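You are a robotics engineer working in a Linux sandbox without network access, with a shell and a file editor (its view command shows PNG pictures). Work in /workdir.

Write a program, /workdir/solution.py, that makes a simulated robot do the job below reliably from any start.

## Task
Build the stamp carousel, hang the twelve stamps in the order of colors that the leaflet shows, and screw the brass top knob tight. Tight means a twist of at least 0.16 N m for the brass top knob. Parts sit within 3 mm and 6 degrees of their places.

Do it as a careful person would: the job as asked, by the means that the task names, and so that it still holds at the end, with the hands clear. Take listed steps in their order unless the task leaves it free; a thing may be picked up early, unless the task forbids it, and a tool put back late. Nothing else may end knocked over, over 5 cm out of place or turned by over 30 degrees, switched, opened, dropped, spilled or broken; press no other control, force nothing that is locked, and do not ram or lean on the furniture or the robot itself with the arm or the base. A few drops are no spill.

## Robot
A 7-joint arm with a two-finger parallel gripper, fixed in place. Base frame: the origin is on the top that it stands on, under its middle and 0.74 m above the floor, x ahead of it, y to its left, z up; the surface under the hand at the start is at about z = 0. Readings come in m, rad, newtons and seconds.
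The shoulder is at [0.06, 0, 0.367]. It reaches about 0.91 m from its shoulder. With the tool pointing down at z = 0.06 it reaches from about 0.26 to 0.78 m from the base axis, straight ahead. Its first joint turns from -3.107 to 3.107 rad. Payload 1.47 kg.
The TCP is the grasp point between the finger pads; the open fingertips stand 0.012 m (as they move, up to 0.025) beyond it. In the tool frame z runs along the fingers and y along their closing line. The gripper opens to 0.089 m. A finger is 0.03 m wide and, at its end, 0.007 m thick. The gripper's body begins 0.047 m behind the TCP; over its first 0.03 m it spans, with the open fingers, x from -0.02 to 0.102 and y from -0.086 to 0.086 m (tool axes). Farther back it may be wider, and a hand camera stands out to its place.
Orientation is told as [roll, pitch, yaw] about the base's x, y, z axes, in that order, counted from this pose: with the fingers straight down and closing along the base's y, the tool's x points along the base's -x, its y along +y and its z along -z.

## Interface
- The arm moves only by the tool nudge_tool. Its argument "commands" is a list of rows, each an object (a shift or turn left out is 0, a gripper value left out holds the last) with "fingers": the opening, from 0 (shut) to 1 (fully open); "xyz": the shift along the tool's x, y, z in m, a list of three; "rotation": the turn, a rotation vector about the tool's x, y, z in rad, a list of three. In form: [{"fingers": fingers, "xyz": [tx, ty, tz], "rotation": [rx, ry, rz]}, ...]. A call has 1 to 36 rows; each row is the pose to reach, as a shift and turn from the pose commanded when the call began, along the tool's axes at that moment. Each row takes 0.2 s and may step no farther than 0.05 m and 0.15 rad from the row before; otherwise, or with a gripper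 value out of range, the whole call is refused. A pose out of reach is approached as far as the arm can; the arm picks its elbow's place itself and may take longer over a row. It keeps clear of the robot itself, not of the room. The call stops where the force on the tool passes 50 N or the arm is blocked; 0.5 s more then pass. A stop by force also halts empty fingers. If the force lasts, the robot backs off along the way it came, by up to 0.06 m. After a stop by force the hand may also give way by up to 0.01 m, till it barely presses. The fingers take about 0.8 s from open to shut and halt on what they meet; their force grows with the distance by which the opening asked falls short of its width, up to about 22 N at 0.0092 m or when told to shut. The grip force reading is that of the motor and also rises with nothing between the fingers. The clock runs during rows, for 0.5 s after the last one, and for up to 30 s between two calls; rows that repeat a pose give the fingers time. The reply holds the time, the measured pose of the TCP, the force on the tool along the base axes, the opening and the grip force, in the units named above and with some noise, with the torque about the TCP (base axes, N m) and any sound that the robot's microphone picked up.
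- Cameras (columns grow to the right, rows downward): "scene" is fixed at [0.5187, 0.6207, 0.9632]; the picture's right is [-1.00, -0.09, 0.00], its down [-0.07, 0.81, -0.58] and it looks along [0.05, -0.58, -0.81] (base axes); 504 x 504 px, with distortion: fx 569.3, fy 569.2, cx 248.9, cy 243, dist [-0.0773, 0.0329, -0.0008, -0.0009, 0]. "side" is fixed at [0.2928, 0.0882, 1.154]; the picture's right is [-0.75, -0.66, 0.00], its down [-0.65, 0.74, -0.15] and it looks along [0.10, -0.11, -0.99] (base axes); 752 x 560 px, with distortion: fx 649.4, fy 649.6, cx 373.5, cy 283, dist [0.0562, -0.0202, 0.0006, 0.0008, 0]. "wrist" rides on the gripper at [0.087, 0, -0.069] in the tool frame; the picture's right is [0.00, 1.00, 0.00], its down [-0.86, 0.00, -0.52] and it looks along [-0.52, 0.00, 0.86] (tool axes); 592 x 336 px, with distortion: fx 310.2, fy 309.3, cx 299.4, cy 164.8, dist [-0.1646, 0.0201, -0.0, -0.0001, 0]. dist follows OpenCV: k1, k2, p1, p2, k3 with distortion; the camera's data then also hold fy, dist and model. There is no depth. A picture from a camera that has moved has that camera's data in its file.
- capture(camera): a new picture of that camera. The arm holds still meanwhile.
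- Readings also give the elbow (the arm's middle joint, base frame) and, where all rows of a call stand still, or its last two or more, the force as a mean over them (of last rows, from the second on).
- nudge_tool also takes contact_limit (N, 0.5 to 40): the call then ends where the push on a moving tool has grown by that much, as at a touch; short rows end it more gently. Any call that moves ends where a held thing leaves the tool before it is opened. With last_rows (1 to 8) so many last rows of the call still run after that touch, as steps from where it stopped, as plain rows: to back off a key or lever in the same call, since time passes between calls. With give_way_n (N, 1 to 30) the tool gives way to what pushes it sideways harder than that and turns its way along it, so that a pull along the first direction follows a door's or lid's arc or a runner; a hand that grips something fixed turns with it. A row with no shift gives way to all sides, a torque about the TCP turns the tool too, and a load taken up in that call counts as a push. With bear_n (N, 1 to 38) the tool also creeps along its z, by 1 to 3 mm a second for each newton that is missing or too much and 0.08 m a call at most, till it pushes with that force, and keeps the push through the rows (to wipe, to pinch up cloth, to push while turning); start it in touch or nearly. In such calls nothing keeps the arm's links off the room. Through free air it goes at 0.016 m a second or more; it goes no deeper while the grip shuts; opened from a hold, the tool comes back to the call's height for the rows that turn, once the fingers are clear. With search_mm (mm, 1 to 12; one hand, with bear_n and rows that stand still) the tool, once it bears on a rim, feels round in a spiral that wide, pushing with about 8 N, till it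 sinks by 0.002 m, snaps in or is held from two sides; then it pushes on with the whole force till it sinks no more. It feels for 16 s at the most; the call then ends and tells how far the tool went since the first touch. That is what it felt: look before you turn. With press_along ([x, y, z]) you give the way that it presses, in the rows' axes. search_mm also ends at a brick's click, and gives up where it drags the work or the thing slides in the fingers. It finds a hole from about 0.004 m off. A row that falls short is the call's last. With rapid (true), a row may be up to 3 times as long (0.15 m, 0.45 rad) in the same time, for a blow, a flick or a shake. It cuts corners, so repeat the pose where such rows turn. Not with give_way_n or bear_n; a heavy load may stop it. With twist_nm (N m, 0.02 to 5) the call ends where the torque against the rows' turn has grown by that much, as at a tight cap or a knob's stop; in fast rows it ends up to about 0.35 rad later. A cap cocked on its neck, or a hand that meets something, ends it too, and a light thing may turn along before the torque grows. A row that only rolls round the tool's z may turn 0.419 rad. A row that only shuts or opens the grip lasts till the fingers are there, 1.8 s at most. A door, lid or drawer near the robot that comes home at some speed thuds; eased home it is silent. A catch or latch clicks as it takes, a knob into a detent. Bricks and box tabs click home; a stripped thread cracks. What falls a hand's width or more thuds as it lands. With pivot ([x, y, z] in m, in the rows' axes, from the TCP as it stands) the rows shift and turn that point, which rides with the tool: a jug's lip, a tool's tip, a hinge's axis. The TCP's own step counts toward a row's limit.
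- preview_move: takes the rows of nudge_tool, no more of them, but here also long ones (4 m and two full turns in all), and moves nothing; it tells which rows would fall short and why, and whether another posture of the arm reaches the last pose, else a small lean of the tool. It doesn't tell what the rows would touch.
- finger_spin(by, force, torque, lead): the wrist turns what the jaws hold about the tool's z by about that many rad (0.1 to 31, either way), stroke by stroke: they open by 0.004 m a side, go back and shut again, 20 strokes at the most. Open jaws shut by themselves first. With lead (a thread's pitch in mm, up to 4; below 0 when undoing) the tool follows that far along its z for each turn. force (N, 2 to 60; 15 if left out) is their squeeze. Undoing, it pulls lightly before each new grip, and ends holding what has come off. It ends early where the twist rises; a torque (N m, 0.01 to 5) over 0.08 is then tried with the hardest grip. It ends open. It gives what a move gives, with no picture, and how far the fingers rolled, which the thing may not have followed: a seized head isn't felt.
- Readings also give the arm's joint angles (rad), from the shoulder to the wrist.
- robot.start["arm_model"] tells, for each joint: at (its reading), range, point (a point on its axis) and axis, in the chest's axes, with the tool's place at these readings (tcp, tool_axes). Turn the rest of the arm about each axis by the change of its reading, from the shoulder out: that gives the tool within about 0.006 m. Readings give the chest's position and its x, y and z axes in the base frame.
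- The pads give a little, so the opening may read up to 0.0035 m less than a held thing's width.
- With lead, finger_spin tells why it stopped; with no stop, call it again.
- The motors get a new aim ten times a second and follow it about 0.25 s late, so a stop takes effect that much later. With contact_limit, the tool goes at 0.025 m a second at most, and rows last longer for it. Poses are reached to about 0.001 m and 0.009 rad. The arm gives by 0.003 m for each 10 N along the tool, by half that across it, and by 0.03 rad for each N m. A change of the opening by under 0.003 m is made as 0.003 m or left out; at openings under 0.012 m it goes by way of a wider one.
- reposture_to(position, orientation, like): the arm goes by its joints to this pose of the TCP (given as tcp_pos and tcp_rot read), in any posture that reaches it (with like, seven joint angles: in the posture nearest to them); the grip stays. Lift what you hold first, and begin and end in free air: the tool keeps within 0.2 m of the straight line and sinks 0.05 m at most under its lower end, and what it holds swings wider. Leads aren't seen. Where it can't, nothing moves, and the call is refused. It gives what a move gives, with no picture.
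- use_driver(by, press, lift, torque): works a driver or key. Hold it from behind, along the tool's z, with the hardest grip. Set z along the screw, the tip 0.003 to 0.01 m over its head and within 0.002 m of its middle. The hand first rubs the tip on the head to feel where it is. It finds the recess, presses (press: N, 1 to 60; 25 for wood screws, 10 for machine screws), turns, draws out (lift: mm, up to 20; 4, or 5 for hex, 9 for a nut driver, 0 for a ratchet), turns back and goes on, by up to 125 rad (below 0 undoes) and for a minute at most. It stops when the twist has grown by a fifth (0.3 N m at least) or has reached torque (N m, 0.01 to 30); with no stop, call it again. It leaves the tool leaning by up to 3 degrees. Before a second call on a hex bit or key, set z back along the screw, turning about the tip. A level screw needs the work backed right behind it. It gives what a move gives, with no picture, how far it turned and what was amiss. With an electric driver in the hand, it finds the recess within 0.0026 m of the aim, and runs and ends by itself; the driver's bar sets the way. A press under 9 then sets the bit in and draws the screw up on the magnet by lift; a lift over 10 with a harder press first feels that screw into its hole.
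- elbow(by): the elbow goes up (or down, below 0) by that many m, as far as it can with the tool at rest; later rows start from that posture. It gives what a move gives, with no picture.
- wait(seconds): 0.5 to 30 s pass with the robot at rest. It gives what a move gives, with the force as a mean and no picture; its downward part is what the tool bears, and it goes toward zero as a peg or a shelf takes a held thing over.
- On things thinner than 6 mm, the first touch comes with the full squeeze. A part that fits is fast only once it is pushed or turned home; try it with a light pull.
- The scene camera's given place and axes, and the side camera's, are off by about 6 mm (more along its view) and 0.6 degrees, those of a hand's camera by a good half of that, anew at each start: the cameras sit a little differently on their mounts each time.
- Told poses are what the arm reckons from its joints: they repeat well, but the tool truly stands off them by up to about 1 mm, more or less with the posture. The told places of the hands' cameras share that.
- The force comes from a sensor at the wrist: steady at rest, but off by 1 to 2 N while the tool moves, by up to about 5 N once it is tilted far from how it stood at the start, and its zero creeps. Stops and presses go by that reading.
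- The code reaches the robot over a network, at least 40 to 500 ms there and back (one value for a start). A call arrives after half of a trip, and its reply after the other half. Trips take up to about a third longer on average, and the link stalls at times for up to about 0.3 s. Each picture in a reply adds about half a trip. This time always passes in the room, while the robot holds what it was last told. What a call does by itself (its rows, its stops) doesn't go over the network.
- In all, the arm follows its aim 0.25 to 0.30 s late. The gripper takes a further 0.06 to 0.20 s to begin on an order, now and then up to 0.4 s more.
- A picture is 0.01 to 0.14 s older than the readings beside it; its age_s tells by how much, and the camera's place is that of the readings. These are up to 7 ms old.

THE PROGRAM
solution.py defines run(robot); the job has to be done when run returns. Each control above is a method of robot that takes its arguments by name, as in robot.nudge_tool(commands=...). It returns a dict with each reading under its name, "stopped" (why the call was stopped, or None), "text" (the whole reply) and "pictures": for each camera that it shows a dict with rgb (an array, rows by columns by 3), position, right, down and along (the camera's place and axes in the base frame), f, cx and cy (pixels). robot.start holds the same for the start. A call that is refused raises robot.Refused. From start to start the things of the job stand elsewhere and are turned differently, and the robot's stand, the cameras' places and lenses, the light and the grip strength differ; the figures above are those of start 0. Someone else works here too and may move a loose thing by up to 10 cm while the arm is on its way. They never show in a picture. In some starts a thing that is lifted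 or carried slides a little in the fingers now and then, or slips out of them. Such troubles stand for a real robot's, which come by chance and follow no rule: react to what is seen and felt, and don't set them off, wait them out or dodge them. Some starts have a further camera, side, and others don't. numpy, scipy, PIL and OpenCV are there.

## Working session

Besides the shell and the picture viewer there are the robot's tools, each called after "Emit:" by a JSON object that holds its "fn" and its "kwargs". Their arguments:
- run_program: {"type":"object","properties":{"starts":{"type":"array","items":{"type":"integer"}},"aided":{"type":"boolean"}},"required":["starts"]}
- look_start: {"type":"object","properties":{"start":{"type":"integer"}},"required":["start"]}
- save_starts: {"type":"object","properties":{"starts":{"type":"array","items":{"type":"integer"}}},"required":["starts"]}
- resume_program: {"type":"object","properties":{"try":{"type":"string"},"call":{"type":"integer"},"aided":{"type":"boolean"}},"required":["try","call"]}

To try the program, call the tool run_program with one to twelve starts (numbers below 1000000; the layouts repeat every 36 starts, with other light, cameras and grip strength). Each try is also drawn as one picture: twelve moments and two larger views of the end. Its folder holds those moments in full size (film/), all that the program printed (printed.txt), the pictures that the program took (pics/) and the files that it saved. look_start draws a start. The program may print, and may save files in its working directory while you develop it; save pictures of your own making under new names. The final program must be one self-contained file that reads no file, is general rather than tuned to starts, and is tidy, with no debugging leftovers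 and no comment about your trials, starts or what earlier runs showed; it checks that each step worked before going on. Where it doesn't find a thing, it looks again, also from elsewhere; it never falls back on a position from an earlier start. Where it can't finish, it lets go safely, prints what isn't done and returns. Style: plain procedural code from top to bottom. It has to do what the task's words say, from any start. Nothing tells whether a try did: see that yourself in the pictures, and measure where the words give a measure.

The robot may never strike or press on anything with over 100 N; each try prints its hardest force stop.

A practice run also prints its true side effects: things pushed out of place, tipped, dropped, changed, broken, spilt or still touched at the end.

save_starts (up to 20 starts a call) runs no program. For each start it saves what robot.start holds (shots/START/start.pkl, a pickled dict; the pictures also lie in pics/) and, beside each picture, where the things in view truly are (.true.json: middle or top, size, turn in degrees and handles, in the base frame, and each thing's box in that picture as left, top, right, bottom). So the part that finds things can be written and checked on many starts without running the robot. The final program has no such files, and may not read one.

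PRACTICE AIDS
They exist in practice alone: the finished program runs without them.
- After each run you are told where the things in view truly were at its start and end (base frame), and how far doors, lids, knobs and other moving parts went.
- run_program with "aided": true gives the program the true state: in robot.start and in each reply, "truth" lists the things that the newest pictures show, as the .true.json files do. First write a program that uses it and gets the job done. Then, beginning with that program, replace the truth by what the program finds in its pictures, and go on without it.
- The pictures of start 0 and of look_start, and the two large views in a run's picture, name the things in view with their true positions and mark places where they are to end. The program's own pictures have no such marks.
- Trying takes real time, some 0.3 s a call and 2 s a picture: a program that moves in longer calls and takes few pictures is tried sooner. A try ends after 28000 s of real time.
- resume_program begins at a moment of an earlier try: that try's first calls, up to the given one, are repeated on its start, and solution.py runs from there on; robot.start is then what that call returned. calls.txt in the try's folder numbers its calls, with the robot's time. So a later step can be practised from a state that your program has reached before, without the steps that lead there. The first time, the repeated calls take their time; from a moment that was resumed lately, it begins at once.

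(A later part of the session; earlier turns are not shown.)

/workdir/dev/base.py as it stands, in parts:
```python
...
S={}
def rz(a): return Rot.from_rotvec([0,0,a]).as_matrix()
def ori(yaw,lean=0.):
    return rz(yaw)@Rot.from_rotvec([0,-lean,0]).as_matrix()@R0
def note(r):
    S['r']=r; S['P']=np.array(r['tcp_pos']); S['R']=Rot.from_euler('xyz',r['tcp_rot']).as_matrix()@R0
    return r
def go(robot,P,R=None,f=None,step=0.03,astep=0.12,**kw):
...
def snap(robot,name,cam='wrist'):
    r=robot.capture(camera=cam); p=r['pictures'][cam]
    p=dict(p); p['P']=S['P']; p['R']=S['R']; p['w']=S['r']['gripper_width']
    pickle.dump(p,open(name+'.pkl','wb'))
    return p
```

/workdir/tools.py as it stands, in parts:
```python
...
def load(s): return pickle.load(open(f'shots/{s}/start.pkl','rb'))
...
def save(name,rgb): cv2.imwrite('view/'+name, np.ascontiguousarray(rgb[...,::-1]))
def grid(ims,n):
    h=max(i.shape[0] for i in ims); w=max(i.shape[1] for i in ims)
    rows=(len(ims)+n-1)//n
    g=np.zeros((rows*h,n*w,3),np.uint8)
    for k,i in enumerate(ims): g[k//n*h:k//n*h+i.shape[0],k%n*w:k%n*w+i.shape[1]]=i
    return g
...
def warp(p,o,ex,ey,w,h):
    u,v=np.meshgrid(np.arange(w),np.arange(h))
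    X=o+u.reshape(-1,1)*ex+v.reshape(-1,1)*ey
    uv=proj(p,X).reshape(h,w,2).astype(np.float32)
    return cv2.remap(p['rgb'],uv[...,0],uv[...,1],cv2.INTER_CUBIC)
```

```bash
cd /workdir; ls runs/003_start0 runs/003_start0/pics | head -80; head -40 runs/003_start0/printed.txt; head -20 runs/003_start0/calls.txt; python3 -c "
from tools import *
L=lambda n: pickle.load(open(f'runs/003_start0/{n}.pkl','rb'))['rgb']
save('a.png',grid([cv2.resize(L(n),None,fx=1.7,fy=1.7,interpolation=cv2.INTER_CUBIC) for n in ['all','p4','p7','p12','p9','p2']],2))
save('b.png',grid([cv2.resize(L(n),None,fx=1.5,fy=1.5,interpolation=cv2.INTER_CUBIC) for n in ['tray_high','tray','stand','rod','mat','small']],2))
save('c.png',grid([cv2.resize(L(n),None,fx=1.6,fy=1.6,interpolation=cv2.INTER_CUBIC) for n in ['dish','short','knob','large']],2))
"
```

```text
runs/003_start0:
all.pkl
calls.txt
dish.pkl
film
film.png
knob.pkl
large.pkl
mat.pkl
p12.pkl
p2.pkl
p4.pkl
p7.pkl
p9.pkl
pics
printed.txt
rod.pkl
short.pkl
small.pkl
solution.py
stand.pkl
tray.pkl
tray_high.pkl

runs/003_start0/pics:
000_scene.json
000_scene.png
000_side.json
000_side.png
000_wrist.json
000_wrist.png
004_wrist.json
004_wrist.png
006_wrist.json
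006_wrist.png
008_wrist.json
008_wrist.png
011_wrist.json
011_wrist.png
013_wrist.json
013_wrist.png
015_wrist.json
015_wrist.png
018_wrist.json
018_wrist.png
021_wrist.json
021_wrist.png
025_wrist.json
025_wrist.png
027_wrist.json
027_wrist.png
031_wrist.json
031_wrist.png
033_wrist.json
033_wrist.png
036_wrist.json
036_wrist.png
038_wrist.json
038_wrist.png
040_wrist.json
040_wrist.png
043_wrist.json
043_wrist.png
044_scene.json
044_scene.png
go [0.3263 0.2122 0.3488] err [ 0.0001 -0.0005  0.0002] [ 0.002 -0.002  0.002] F [0.0, -0.3, 0.0] w 0.0888 t 1.4 None [] q [0.843, -0.464, -0.148, 2.416, -0.072, 1.185, -2.405]
time: 1.4
tcp_pos: [0.3264, 0.2117, 0.349]
tcp_rot: [0.002, -0.002, 0.002]
contact_force: [0.0, -0.3, 0.0]
moment: [0.04, 0.0, 0.01]
gripper_width: 0.0888
gripper_force: 0.0
joint angles: [0.843, -0.464, -0.148, 2.416, -0.072, 1.185, -2.405]
elbow: [0.009, -0.068, 0.652]
joints allow a turn about the tool's z of: [5.585, -1.745]
chest position: [-0.0001, 0.0001, 0.3671]
chest axes: [[1.0, 0.0, 0.0], [0.0, 1.0, 0.0], [0.0, 0.0, 1.0]]
dict_keys(['stopped', 'text', 'time', 'tcp_pos', 'tcp_rot', 'contact_force', 'moment', 'gripper_width', 'gripper_force', 'joint angles', 'elbow', "joints allow a turn about the tool's z of", 'chest position', 'chest axes', 'truth', 'pictures'])
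go [ 0.287  -0.2025  0.35  ] err [-0.0008  0.0002  0.0004] [ 0.      0.     -0.0016] F [0.0, 0.2, 0.0] w 0.0888 t 5.0 None [] q [0.232, -0.853, -0.731, 2.473, -0.534, 1.403, -2.543]
go [ 0.291  -0.2424  0.2466] err [ 0.0006 -0.0002  0.0002] [0.0008 0.0034 0.0006] F [-0.7, 0.0, -0.2] w 0.0888 t 6.5 None [] q [0.003, -0.885, -0.941, 2.875, -1.093, 0.754, -2.403]
go [ 0.3147 -0.439   0.2515] err [ 0.0003 -0.0005  0.0003] [0.0001 0.0027 0.0006] F [-0.2, -0.1, -0.1] w 0.0888 t 8.7 None [] q [0.579, -0.675, -1.607, 2.297, -1.014, 0.648, -2.724]
go [ 0.3368 -0.3613  0.1875] err [-0.0004  0.0009 -0.0002] [-0.003  -0.0055 -0.0029] F [-0.3, -0.1, 0.2] w 0.0888 t 10.3 None [] q [0.688, -0.532, -1.742, 2.503, -1.241, 0.403, -2.384]
go [ 0.2503 -0.3727  0.1382] err [ 0.0007 -0.0006  0.0007] [-0.0007  0.0006  0.003 ] F [-0.2, -0.2, 0.0] w 0.0888 t 12.1 None [] q [0.586, -0.572, -1.957, 2.56, -1.484, 0.279, -2.426]
go [ 0.412  -0.2091  0.1382] err [-0.0001  0.0006 -0.0006] [-0.0027 -0.0001  0.0006] F [-0.3, -0.2, 0.0] w 0.0888 t 14.4 None [] q [1.157, -0.545, -1.815, 2.59, -1.641, 0.525, -1.616]
go [ 0.471  -0.2698  0.2387] err [-0.0005 -0.0011  0.0004] [0.0014 0.0014 0.0024] F [-0.1, -0.4, -0.3] w 0.0888 t 16.2 None [] q [1.058, -0.588, -1.581, 2.349, -1.173, 0.705, -2.077]
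go [ 0.2661 -0.181   0.3   ] err [-0.0001  0.0003 -0.0003] [ 0.0013 -0.0057 -0.0016] F [0.3, 0.0, -0.2] w 0.0888 t 18.6 None [] q [0.333, -1.087, -0.843, 2.651, -0.728, 1.431, -2.37]
go [ 0.2731 -0.1882  0.16  ] err [-0.0006  0.0003  0.0006] [-0.0006  0.0064 -0.0056] F [0.0, 0.1, 0.3] w 0.0888 t 20.2 None [] q [0.456, -0.871, -1.332, 2.8, -1.093, 0.998, -2.279]
go [ 0.2731 -0.1882  0.35  ] err [ 0.0003  0.0001 -0.0004] [ 0.0035 -0.0007  0.0054] F [0.0, 0.0, -0.2] w 0.0888 t 22.5 None [] q [0.377, -1.042, -0.773, 2.503, -0.644, 1.534, -2.4]
go [ 0.441 -0.002  0.33 ] err [ 0.0005 -0.0005 -0.0002] [-0.005  0.002 -0.003] F [-0.1, 0.3, -0.2] w 0.0888 t 24.9 None [] q [1.114, -0.56, -0.963, 2.309, -0.49, 1.22, -2.726]
go [ 0.441 -0.002  0.27 ] err [ 0.0001 -0.0006 -0.0004] [ 0.003 -0.    -0.004] F [0.0, -0.1, 0.2] w 0.0888 t 26.1 None [] q [1.148, -0.494, -1.086, 2.426, -0.508, 1.023, -2.74]
go [ 0.441 -0.002  0.33 ] err [-0.0009  0.0011  0.0004] [ 0.005 -0.003  0.007] F [0.2, 0.2, 0.0] w 0.0888 t 27.5 None [] q [1.115, -0.578, -0.962, 2.316, -0.492, 1.22, -2.73]
go [0.6 0.2 0.3] err [ 0.0009 -0.0022 -0.0004] [-0.0025  0.0013 -0.003 ] F [0.1, 0.0, 0.4] w 0.0888 t 30.7 None [] q [2.676, -0.639, -2.059, 1.595, -0.585, 1.269, -2.724]
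go [0.571 0.204 0.09 ] err [-0.0006  0.0003 -0.0007] [-0.0028  0.0023 -0.001 ] F [0.0, 0.3, 0.2] w 0.0888 t 33.0 None [] q [2.765, -0.888, -2.285, 1.841, -0.892, 0.857, -2.501]
go [0.638 0.064 0.09 ] err [0.001  0.0015 0.0006] [-0.0008 -0.0021  0.001 ] F [0.0, -0.1, 0.1] w 0.0888 t 35.8 None [] q [2.597, -0.925, -2.349, 1.702, -0.827, 0.881, -2.635]
go [0.665 0.292 0.09 ] err [-0.0008  0.     -0.0001] [ 0.0026 -0.0011  0.001 ] F [0.0, -0.3, 0.0] w 0.0888 t 38.4 None [] q [3.067, -1.262, -2.182, 1.159, -1.004, 1.182, -2.672]
go [0.7   0.315 0.06 ] err [ 0.0001 -0.0006  0.    ] [-0.0047  0.0013 -0.0012] F [-0.1, -0.2, -0.1] w 0.0888 t 40.5 None [] q [3.039, -1.292, -2.257, 1.271, -1.243, 0.799, -2.492]
go [0.73 0.17 0.09] err [0.0003 0.0005 0.0002] [ 0.0047 -0.0029  0.0012] F [-0.4, 0.1, 0.0] w 0.0888 t 42.5 None [] q [2.735, -1.192, -2.217, 1.436, -1.236, 0.782, -2.515]
taken
1 1.4 s nudge_tool
2 5.0 s nudge_tool
3 5.1 s capture
4 6.5 s nudge_tool
5 6.7 s capture
6 8.7 s nudge_tool
7 8.8 s capture
8 10.3 s nudge_tool
9 10.4 s capture
10 12.1 s nudge_tool
11 12.2 s capture
12 14.4 s nudge_tool
13 14.5 s capture
14 16.2 s nudge_tool
15 16.3 s capture
16 18.6 s nudge_tool
17 20.2 s nudge_tool
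18 20.3 s capture
19 22.5 s nudge_tool
20 24.9 s nudge_tool
```

View /workdir/view/a.png

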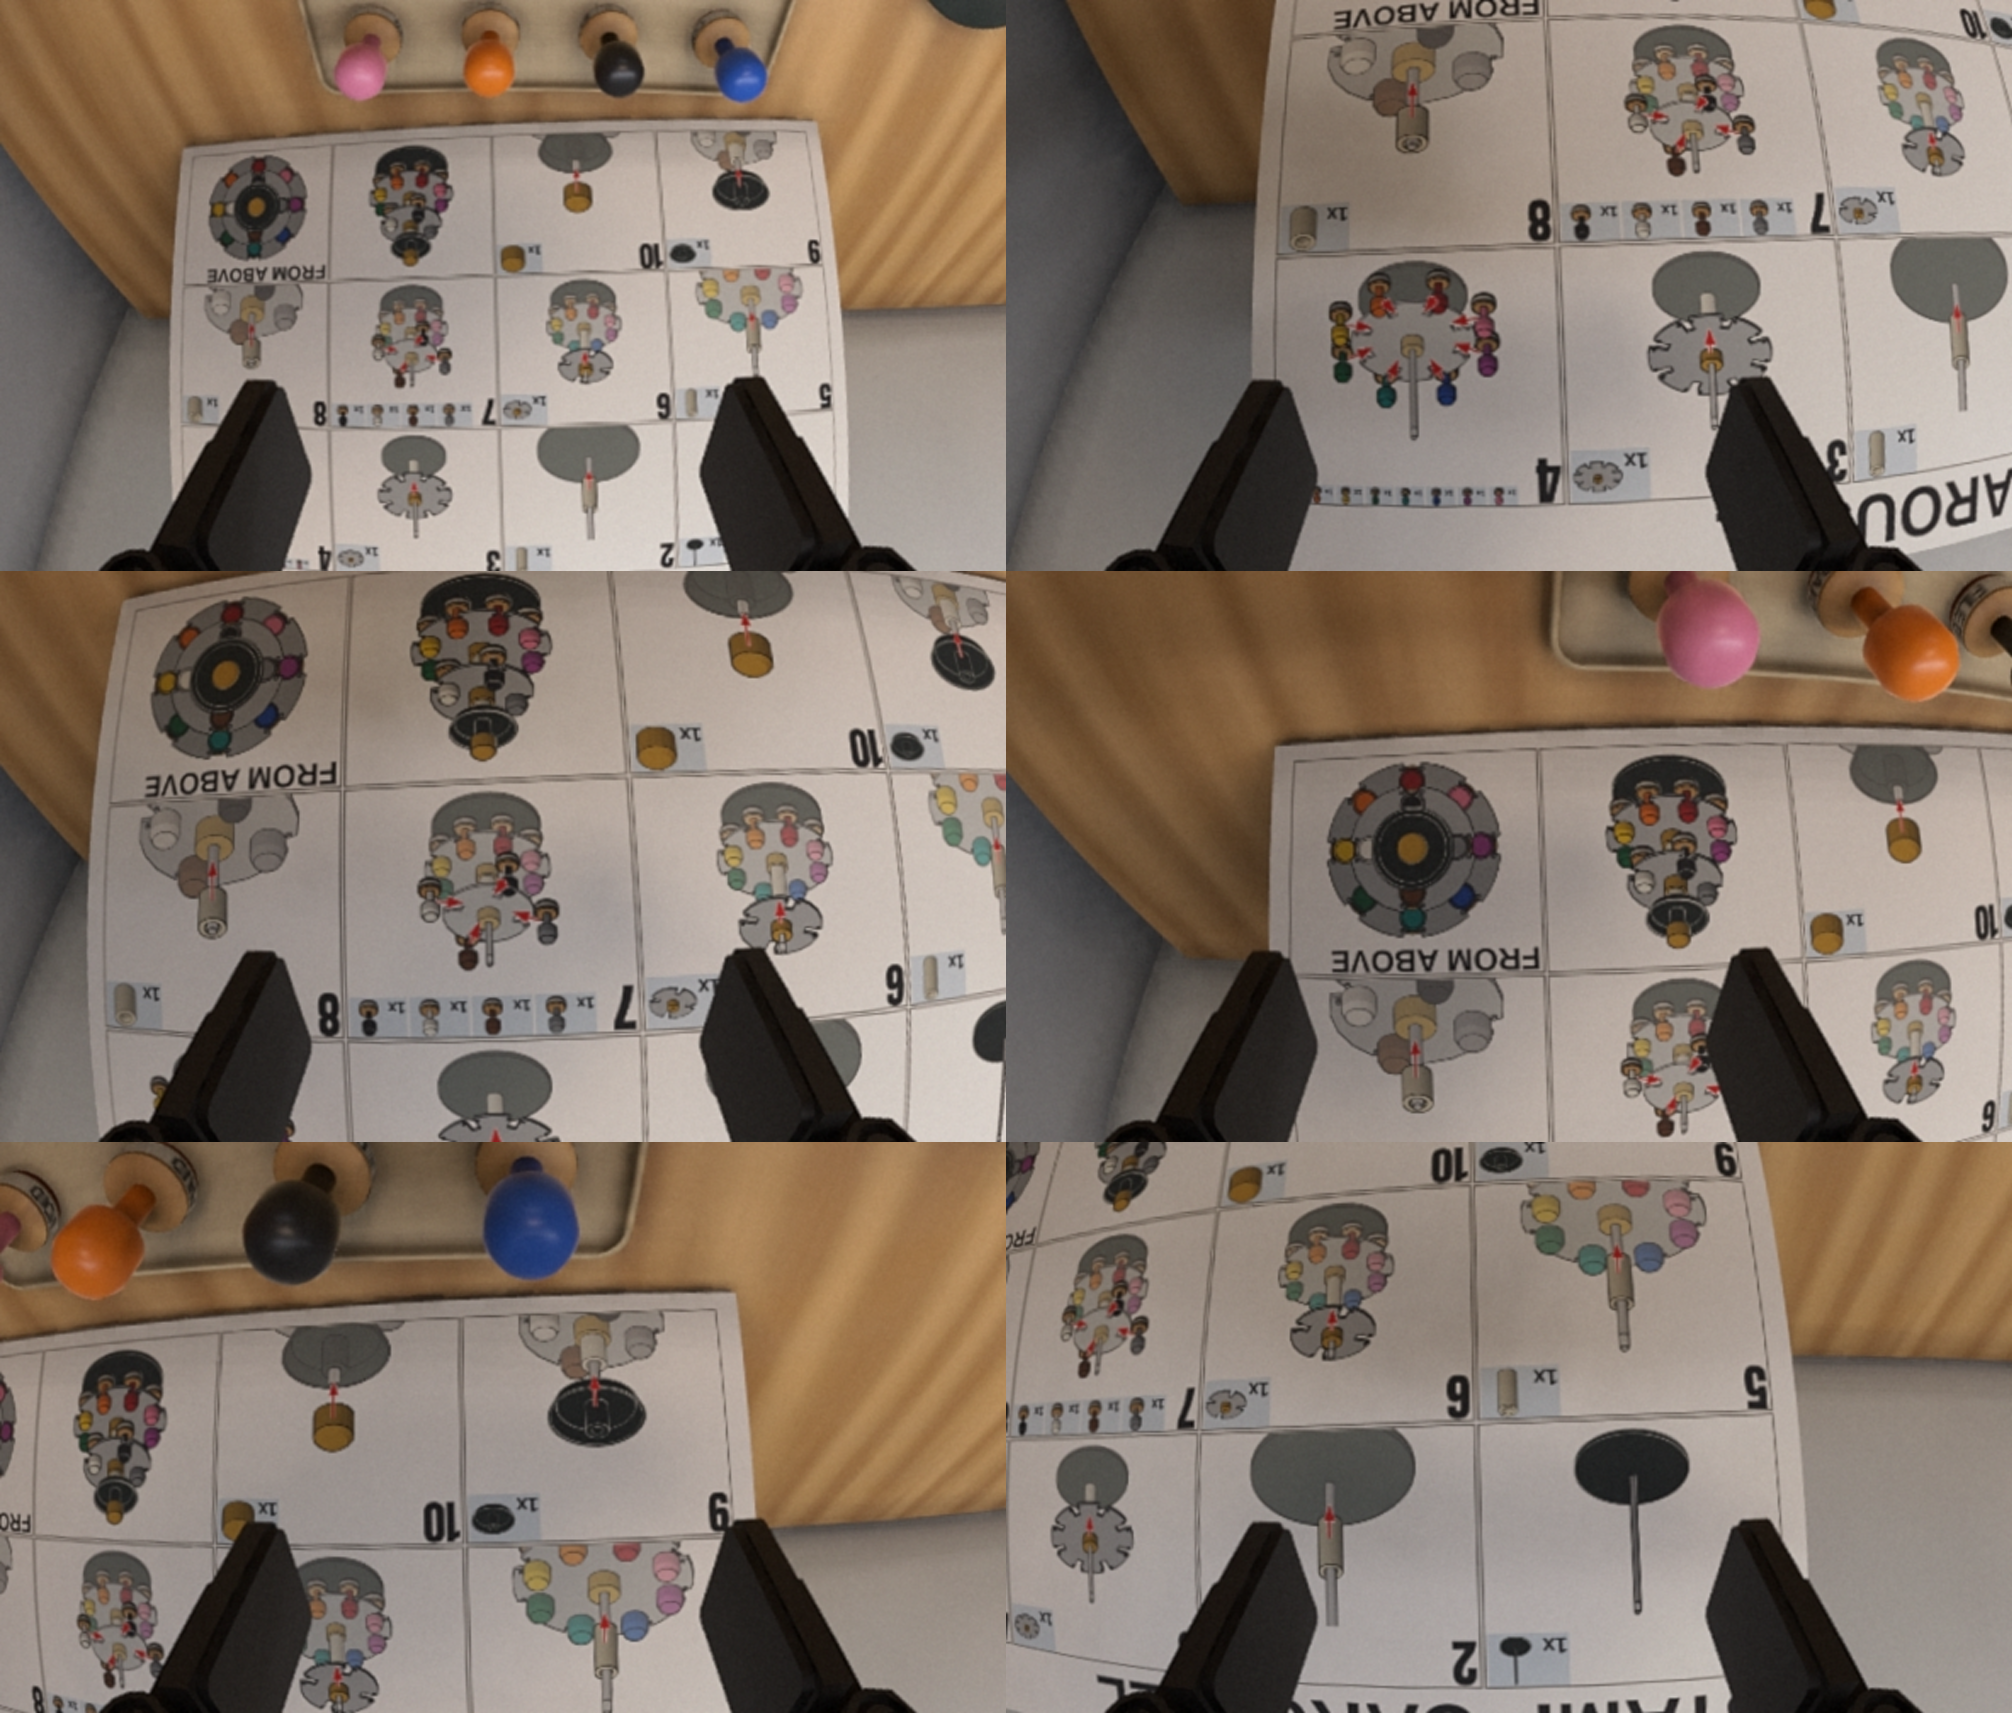

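View /workdir/view/b.png

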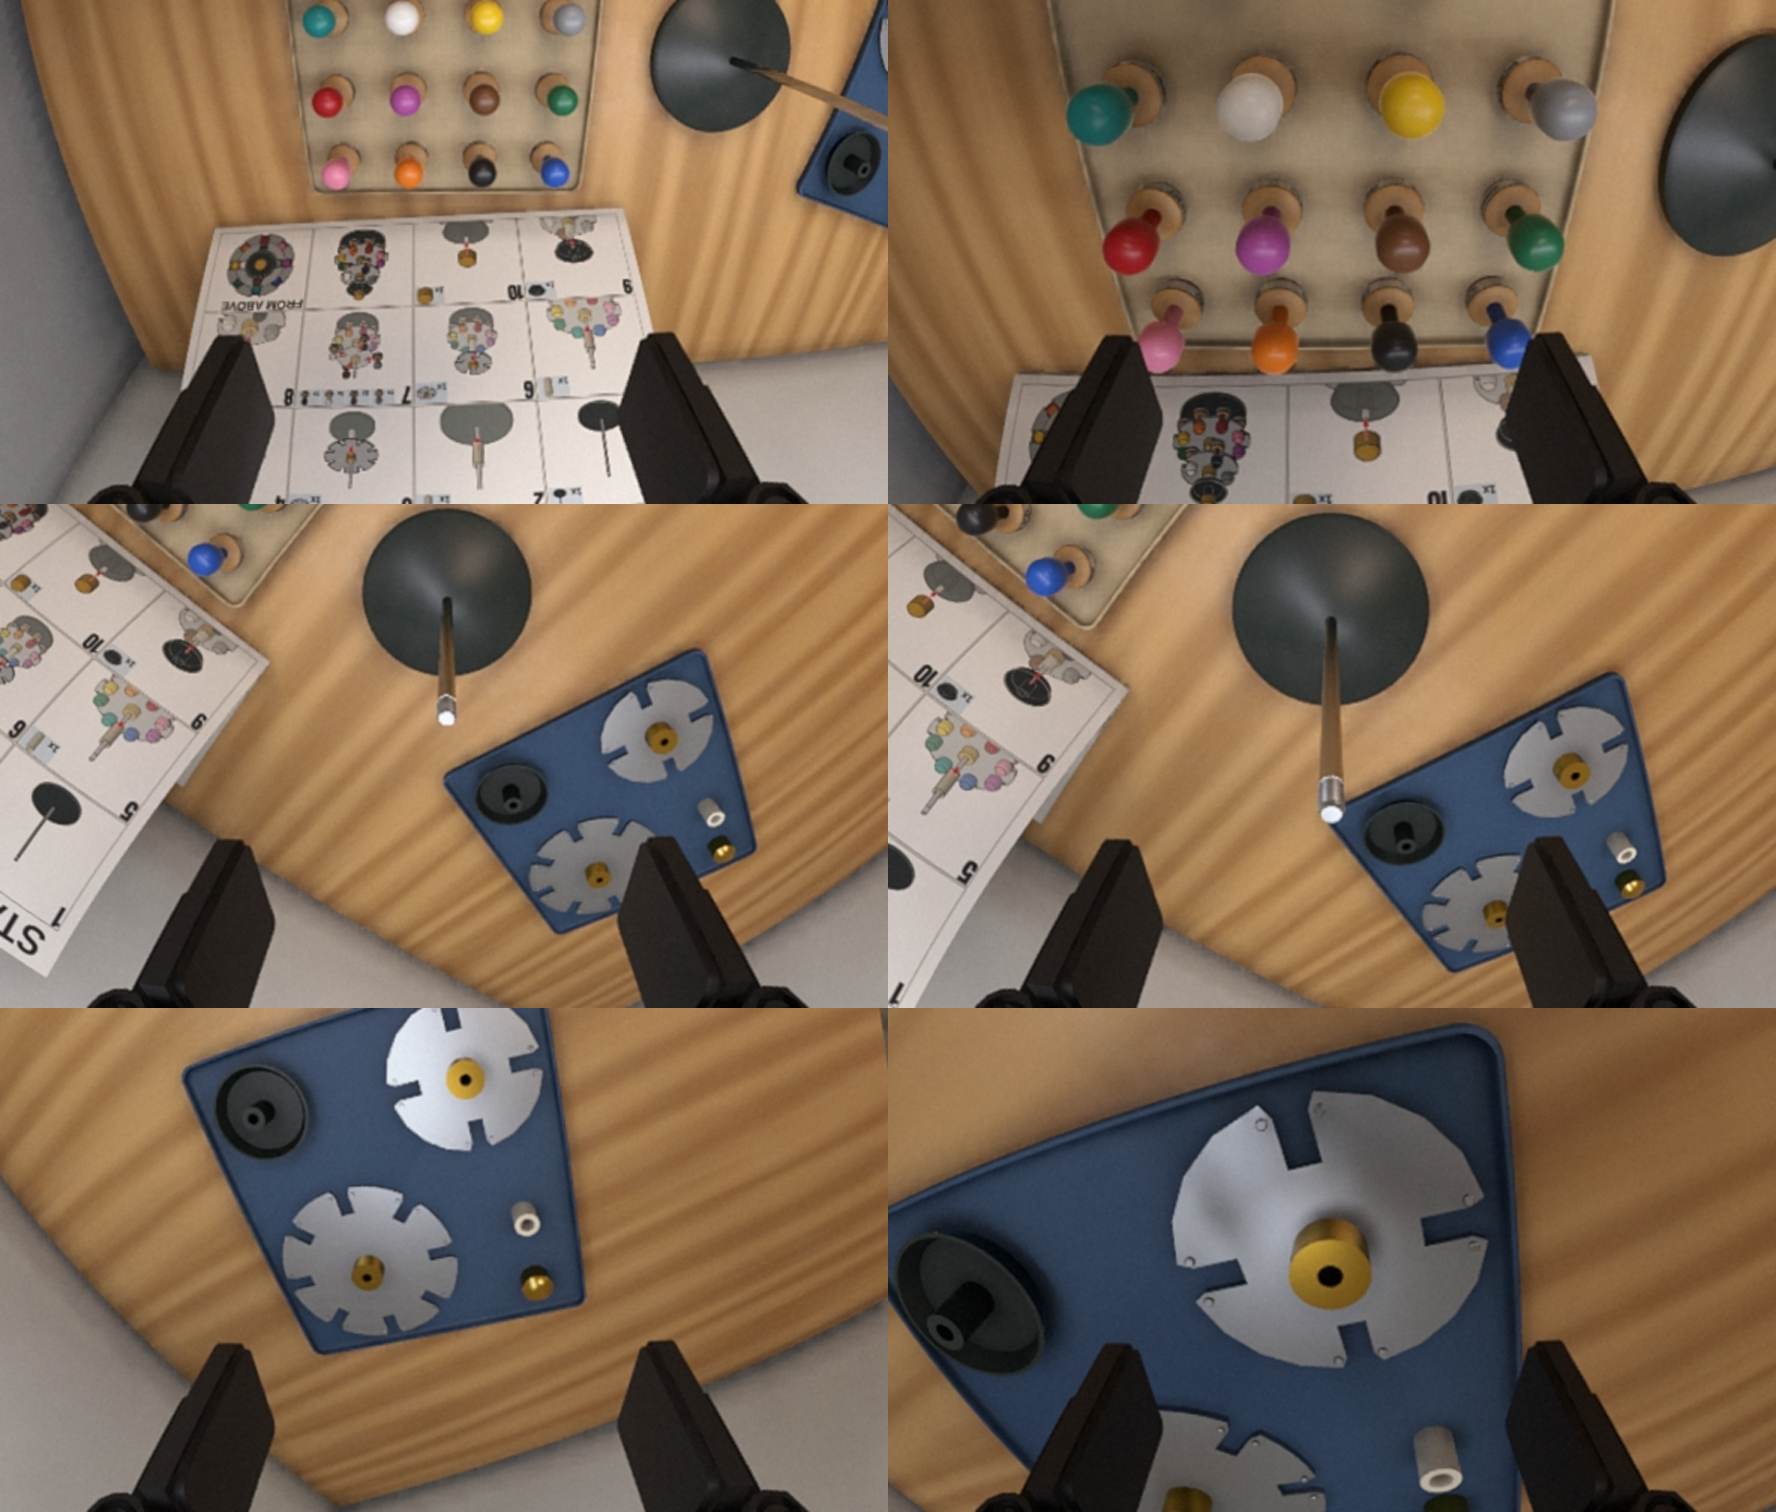

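View /workdir/view/c.png

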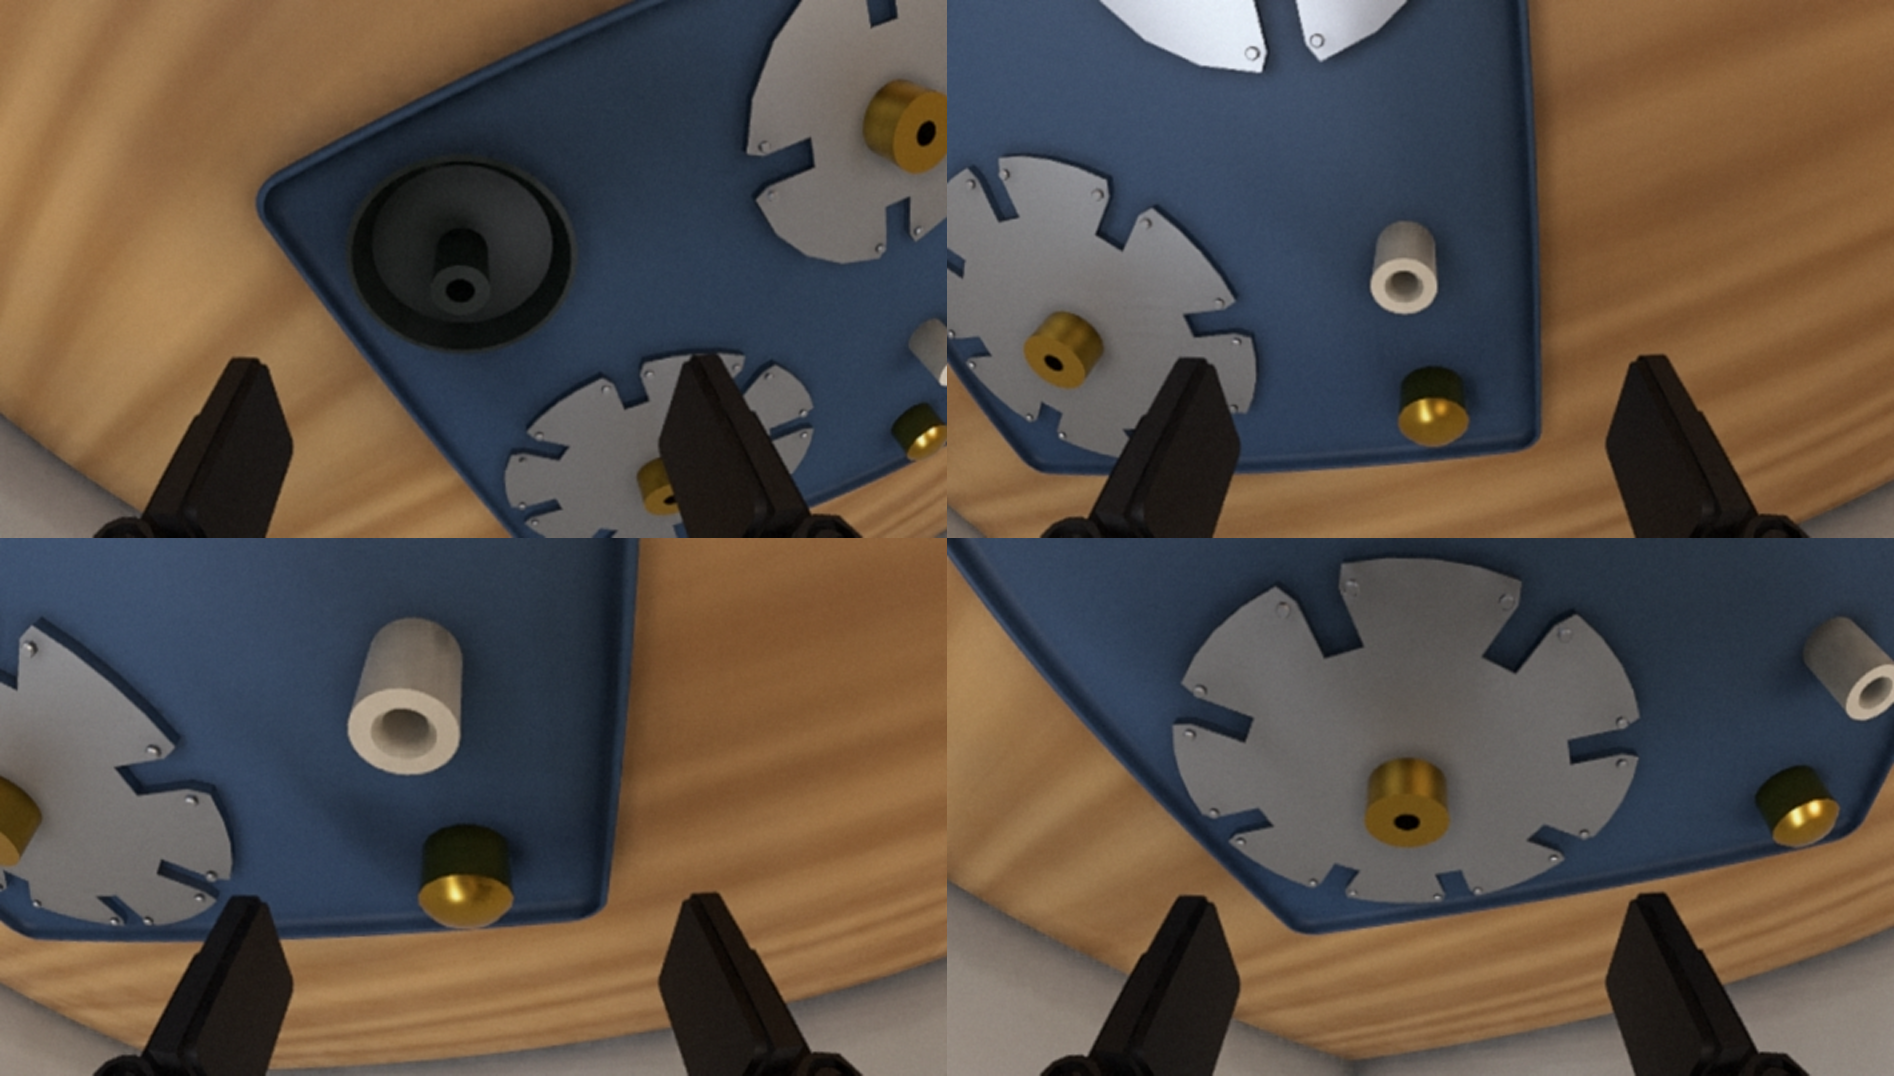

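```bash
cd /workdir; cat >> tools.py <<'E'
def top(p,c,z,half,res):
    n=int(2*half/res)
    return warp(p,np.array([c[0]+half,c[1]+half,z]),np.array([0,-res,0]),np.array([-res,0,0]),n,n)
def ticks(im,res,step=0.01):
    im=im.copy();n=im.shape[0];m=im.shape[1]
    for k in np.arange(-30,31):
        x=int(round(m/2+k*step/res)); y=int(round(n/2+k*step/res))
        col=(255,0,0) if k==0 else (0,255,0)
        if 0<=x<m: im[::6,x]=col
        if 0<=y<n: im[y,::6]=col
    return im
def side(p,c,z0,z1,half,res):
    d=np.array([c[0],c[1],0])-np.array([*p['position'][:2],0]);d/=np.linalg.norm(d)
    e=np.array([d[1],-d[0],0])
    return warp(p,np.array([c[0],c[1],z1])-e*half,e*res,np.array([0,0,-res]),int(2*half/res),int((z1-z0)/res))
E
python3 -c "
from tools import *
L=lambda n: pickle.load(open(f'runs/003_start0/{n}.pkl','rb'))
a=ticks(top(L('small'),(0.571,0.204),0.007,0.085,0.0002),0.0002)
b=ticks(top(L('large'),(0.756,0.172),0.007,0.085,0.0002),0.0002)
save('a.png',grid([a,b],2))
"
```

```text
(no output)
```

View /workdir/view/a.png

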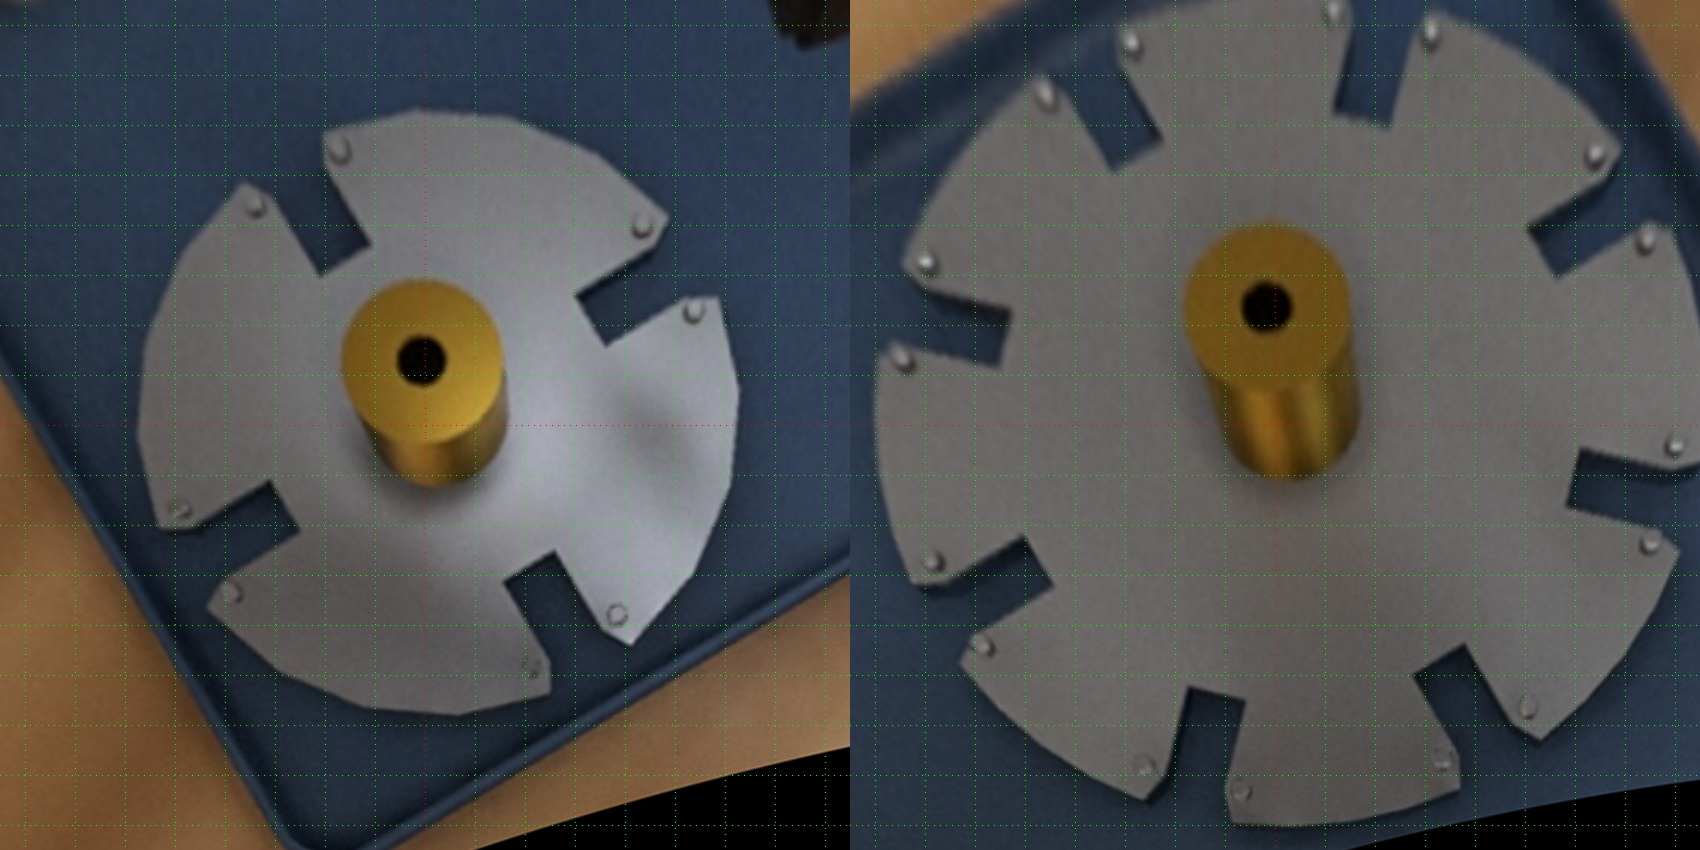

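```bash
cd /workdir; cp dev/base.py solution.py; cat >> solution.py <<'E'
def look(robot,name,target,yaw,lean,dist,off=0.0):
    R=ori(yaw,lean); ax=R@np.array([-0.52,0,0.855]); dn=R@np.array([-0.855,0,-0.52])
    P=np.array(target)-ax*dist-dn*off-R@np.array([0.087,0,-0.069])
    go(robot,P,R); snap(robot,name)
def run(robot):
    note(robot.start)
    a=np.radians(-135.8); T=rz(a); o=np.array([0.287,-0.2025,0])
    W=lambda x,y,z:o+T@np.array([x,y,z])
    yaw=a+np.pi/2
    r=go(robot,S['P']+[0,0,0.1])
    r=note(robot.reposture_to(position=[0.4,0.1,0.35],orientation=[0,0,0],like=[0.3,0,0,2.3,0,1.2,-2.8])); print(r['text'])
    look(robot,'rodtip',[0.441,-0.002,0.222],-0.3,1.0,0.10,-0.01)
    go(robot,S['P']+[0,0,0.15])
    go(robot,[0.35,-0.2,0.35],ori(yaw))
    TL=np.array([-0.185,0.265,0.267]); ex=np.array([1.,0.02,0]); ey=np.array([0,-0.52,-0.853]); n=np.array([0,-0.853,0.52])
    look(robot,'p12',W(*(TL+ex*0.36+ey*0.245)),yaw,0.3,0.155,-0.03)
    look(robot,'p11',W(*(TL+ex*0.26+ey*0.245)),yaw,0.3,0.155,-0.03)
    go(robot,[0.35,-0.2,0.35],ori(yaw))
    go(robot,[0.5,0.1,0.35],ori(0.0))
    look(robot,'dish',[0.638,0.064,0.015],0.0,0.6,0.15,-0.0)
    look(robot,'short',[0.665,0.292,0.02],0.0,0.6,0.15,-0.0)
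    look(robot,'knob',[0.725,0.328,0.02],-0.1,0.6,0.15,-0.0)
    go(robot,[0.5,0.2,0.35],ori(0.0))
    go(robot,[0.35,0,0.35],ori(-1.2))
    go(robot,[0.33,-0.1,0.25],ori(-1.6))
    look(robot,'grey',[0.311,-0.093,0.035],-1.6,0.5,0.15,-0.02)
    go(robot,S['P']+[0,0,0.15])
    go(robot,[0.35,0,0.35],ori(-1.2))
    go(robot,[0.35,0.1,0.35],ori(-0.8))
    look(robot,'base',[0.441,-0.002,0.02],-0.8,0.5,0.22,0.06)
E
```

```text
(no output)
```

Emit:
{"fn": "run_program", "kwargs": {"starts": [0]}}

```text
start 0: the program ran to its end; ended at 48 s after 28 calls; force stops 0; side effects: none; picture: runs/004_start0/film.png
truly, at the start (base frame, m): carousel stand middle [0.441, -0.002, 0.115], turned -99.0 degrees; long sleeve middle [0.229, -0.086, 0.029], turned -136.0 degrees; large stamp rack middle [0.756, 0.172, 0.014], turned -149.0 degrees; red stamp middle [0.22, -0.268, 0.032], turned -136.0 degrees; orange stamp middle [0.308, -0.269, 0.032], turned -136.0 degrees; yellow stamp middle [0.266, -0.137, 0.032], turned -136.0 degrees; green stamp middle [0.354, -0.138, 0.032], turned -136.0 degrees; teal stamp middle [0.177, -0.223, 0.032], turned -136.0 degrees; blue stamp middle [0.397, -0.182, 0.032], turned -136.0 degrees; purple stamp middle [0.265, -0.224, 0.032], turned -136.0 degrees; pink stamp middle [0.264, -0.312, 0.032], turned -136.0 degrees; long sleeve middle [0.172, -0.142, 0.029], turned -136.0 degrees; small stamp rack middle [0.571, 0.204, 0.014], turned -149.0 degrees; black stamp middle [0.352, -0.226, 0.032], turned -136.0 degrees; white stamp middle [0.221, -0.18, 0.032], turned -136.0 degrees; brown stamp middle [0.309, -0.181, 0.032], turned -136.0 degrees
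truly, at the end (base frame, m): carousel stand middle [0.396, 0.075, 0.115], turned -99.0 degrees; long sleeve middle [0.229, -0.086, 0.029], turned -136.0 degrees; large stamp rack middle [0.756, 0.172, 0.014], turned -149.0 degrees; red stamp middle [0.22, -0.268, 0.032], turned -136.0 degrees; orange stamp middle [0.308, -0.269, 0.032], turned -136.0 degrees; yellow stamp middle [0.266, -0.137, 0.032], turned -136.0 degrees; green stamp middle [0.354, -0.138, 0.032], turned -136.0 degrees; teal stamp middle [0.177, -0.223, 0.032], turned -136.0 degrees; blue stamp middle [0.397, -0.182, 0.032], turned -136.0 degrees; purple stamp middle [0.265, -0.224, 0.032], turned -136.0 degrees; pink stamp middle [0.264, -0.312, 0.032], turned -136.0 degrees; long sleeve middle [0.172, -0.142, 0.029], turned -136.0 degrees; small stamp rack middle [0.571, 0.204, 0.014], turned -149.0 degrees; black stamp middle [0.352, -0.226, 0.032], turned -136.0 degrees; white stamp middle [0.221, -0.18, 0.032], turned -136.0 degrees; brown stamp middle [0.309, -0.181, 0.032], turned -136.0 degrees
 [ 0.35 -0.2   0.35] err [-0.0006 -0.0003  0.0009] [ 0.0013 -0.0057  0.0014] F [0.0, 0.1, 0.1] w 0.0888 t 19.1 None [] q [0.408, -0.667, -0.826, 2.354, -0.487, 1.304, -2.506]
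go [0.5  0.1  0.35] err [ 0.0006 -0.0008  0.0001] [ 0.     0.005 -0.004] F [0.1, 0.3, 0.1] w 0.0888 t 22.3 None [] q [0.969, -0.096, -0.723, 2.053, -0.066, 1.166, -2.862]
go [0.612 0.064 0.069] err [-0.0057  0.0039  0.0299] [ 0.0077  0.04   -0.0021] F [-0.1, -0.2, -0.2] w 0.0888 t 25.2 stopped in row 11: the arm was blocked (hand on something outside); the commanded pose is now the measured one [] q [0.365, 0.588, -0.246, 2.339, -0.115, -0.326, -2.82]
go [0.639 0.292 0.074] err [-0.0302 -0.2076  0.022 ] [ 0.006   0.041  -0.0052] F [-0.6, 0.2, -1.0] w 0.0888 t 26.4 stopped in row 3: the arm was blocked (hand on something outside); the commanded pose is now the measured one [] q [0.433, 0.607, -0.272, 2.318, -0.077, -0.314, -2.803]
go [0.6991 0.3306 0.074 ] err [0.006  0.0001 0.012 ] [ 0.0062 -0.0117 -0.0029] F [-0.4, 0.3, -0.1] w 0.0888 t 29.0 None [] q [0.949, 1.08, -0.538, 1.504, 0.077, 0.199, -2.332]
go [0.5  0.2  0.35] err [-0.001  -0.0001 -0.0012] [ 0.002 -0.011  0.002] F [0.1, 0.0, -0.3] w 0.0888 t 32.3 None [] q [0.86, 0.023, -0.436, 1.957, 0.009, 1.155, -2.723]
go [0.35 0.   0.35] err [ 0.0013 -0.0002  0.0016] [0.0004 0.0045 0.006 ] F [-0.1, 0.0, 0.1] w 0.0888 t 35.9 None [] q [0.51, -0.707, -0.408, 2.525, -0.271, 1.295, -1.679]
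go [ 0.33 -0.1   0.25] err [-0.0009 -0.0001 -0.0004] [-0.0009  0.004  -0.011 ] F [-0.2, 0.1, 0.2] w 0.0888 t 37.6 None [] q [0.251, -0.646, -0.604, 2.754, -0.426, 0.99, -1.538]
go [ 0.3113 -0.0825  0.1086] err [0.0006 0.0005 0.0007] [ 0.0029 -0.0027  0.0094] F [0.0, 0.1, -0.1] w 0.0888 t 39.2 None [] q [0.133, -0.047, -0.225, 2.894, -1.148, 0.56, -0.572]
go [ 0.3119 -0.082   0.2593] err [-0.0004  0.0002  0.    ] [-0.004  -0.0008  0.0005] F [0.1, 0.0, -0.2] w 0.0888 t 41.0 None [] q [0.271, -0.672, -0.197, 2.854, -0.695, 1.134, -1.068]
go [0.35 0.   0.35] err [ 0.0011 -0.0005  0.0005] [-0.0033  0.003  -0.006 ] F [0.2, 0.0, -0.1] w 0.0888 t 42.9 None [] q [0.531, -0.714, -0.424, 2.527, -0.286, 1.297, -1.655]
go [0.35 0.1  0.35] err [-0.0017 -0.0006 -0.0001] [ 0.0035 -0.0008 -0.    ] F [0.2, 0.0, 0.1] w 0.0888 t 45.1 None [] q [0.742, -0.632, -0.34, 2.503, -0.206, 1.246, -1.813]
go [0.3635 0.0778 0.0594] err [ 0.0016  0.     -0.0007] [ 0.0007  0.0007 -0.003 ] F [-0.2, -0.2, 0.1] w 0.0888 t 47.9 None [] q [0.525, 0.284, -0.141, 2.69, -1.625, 0.422, -0.358]
```

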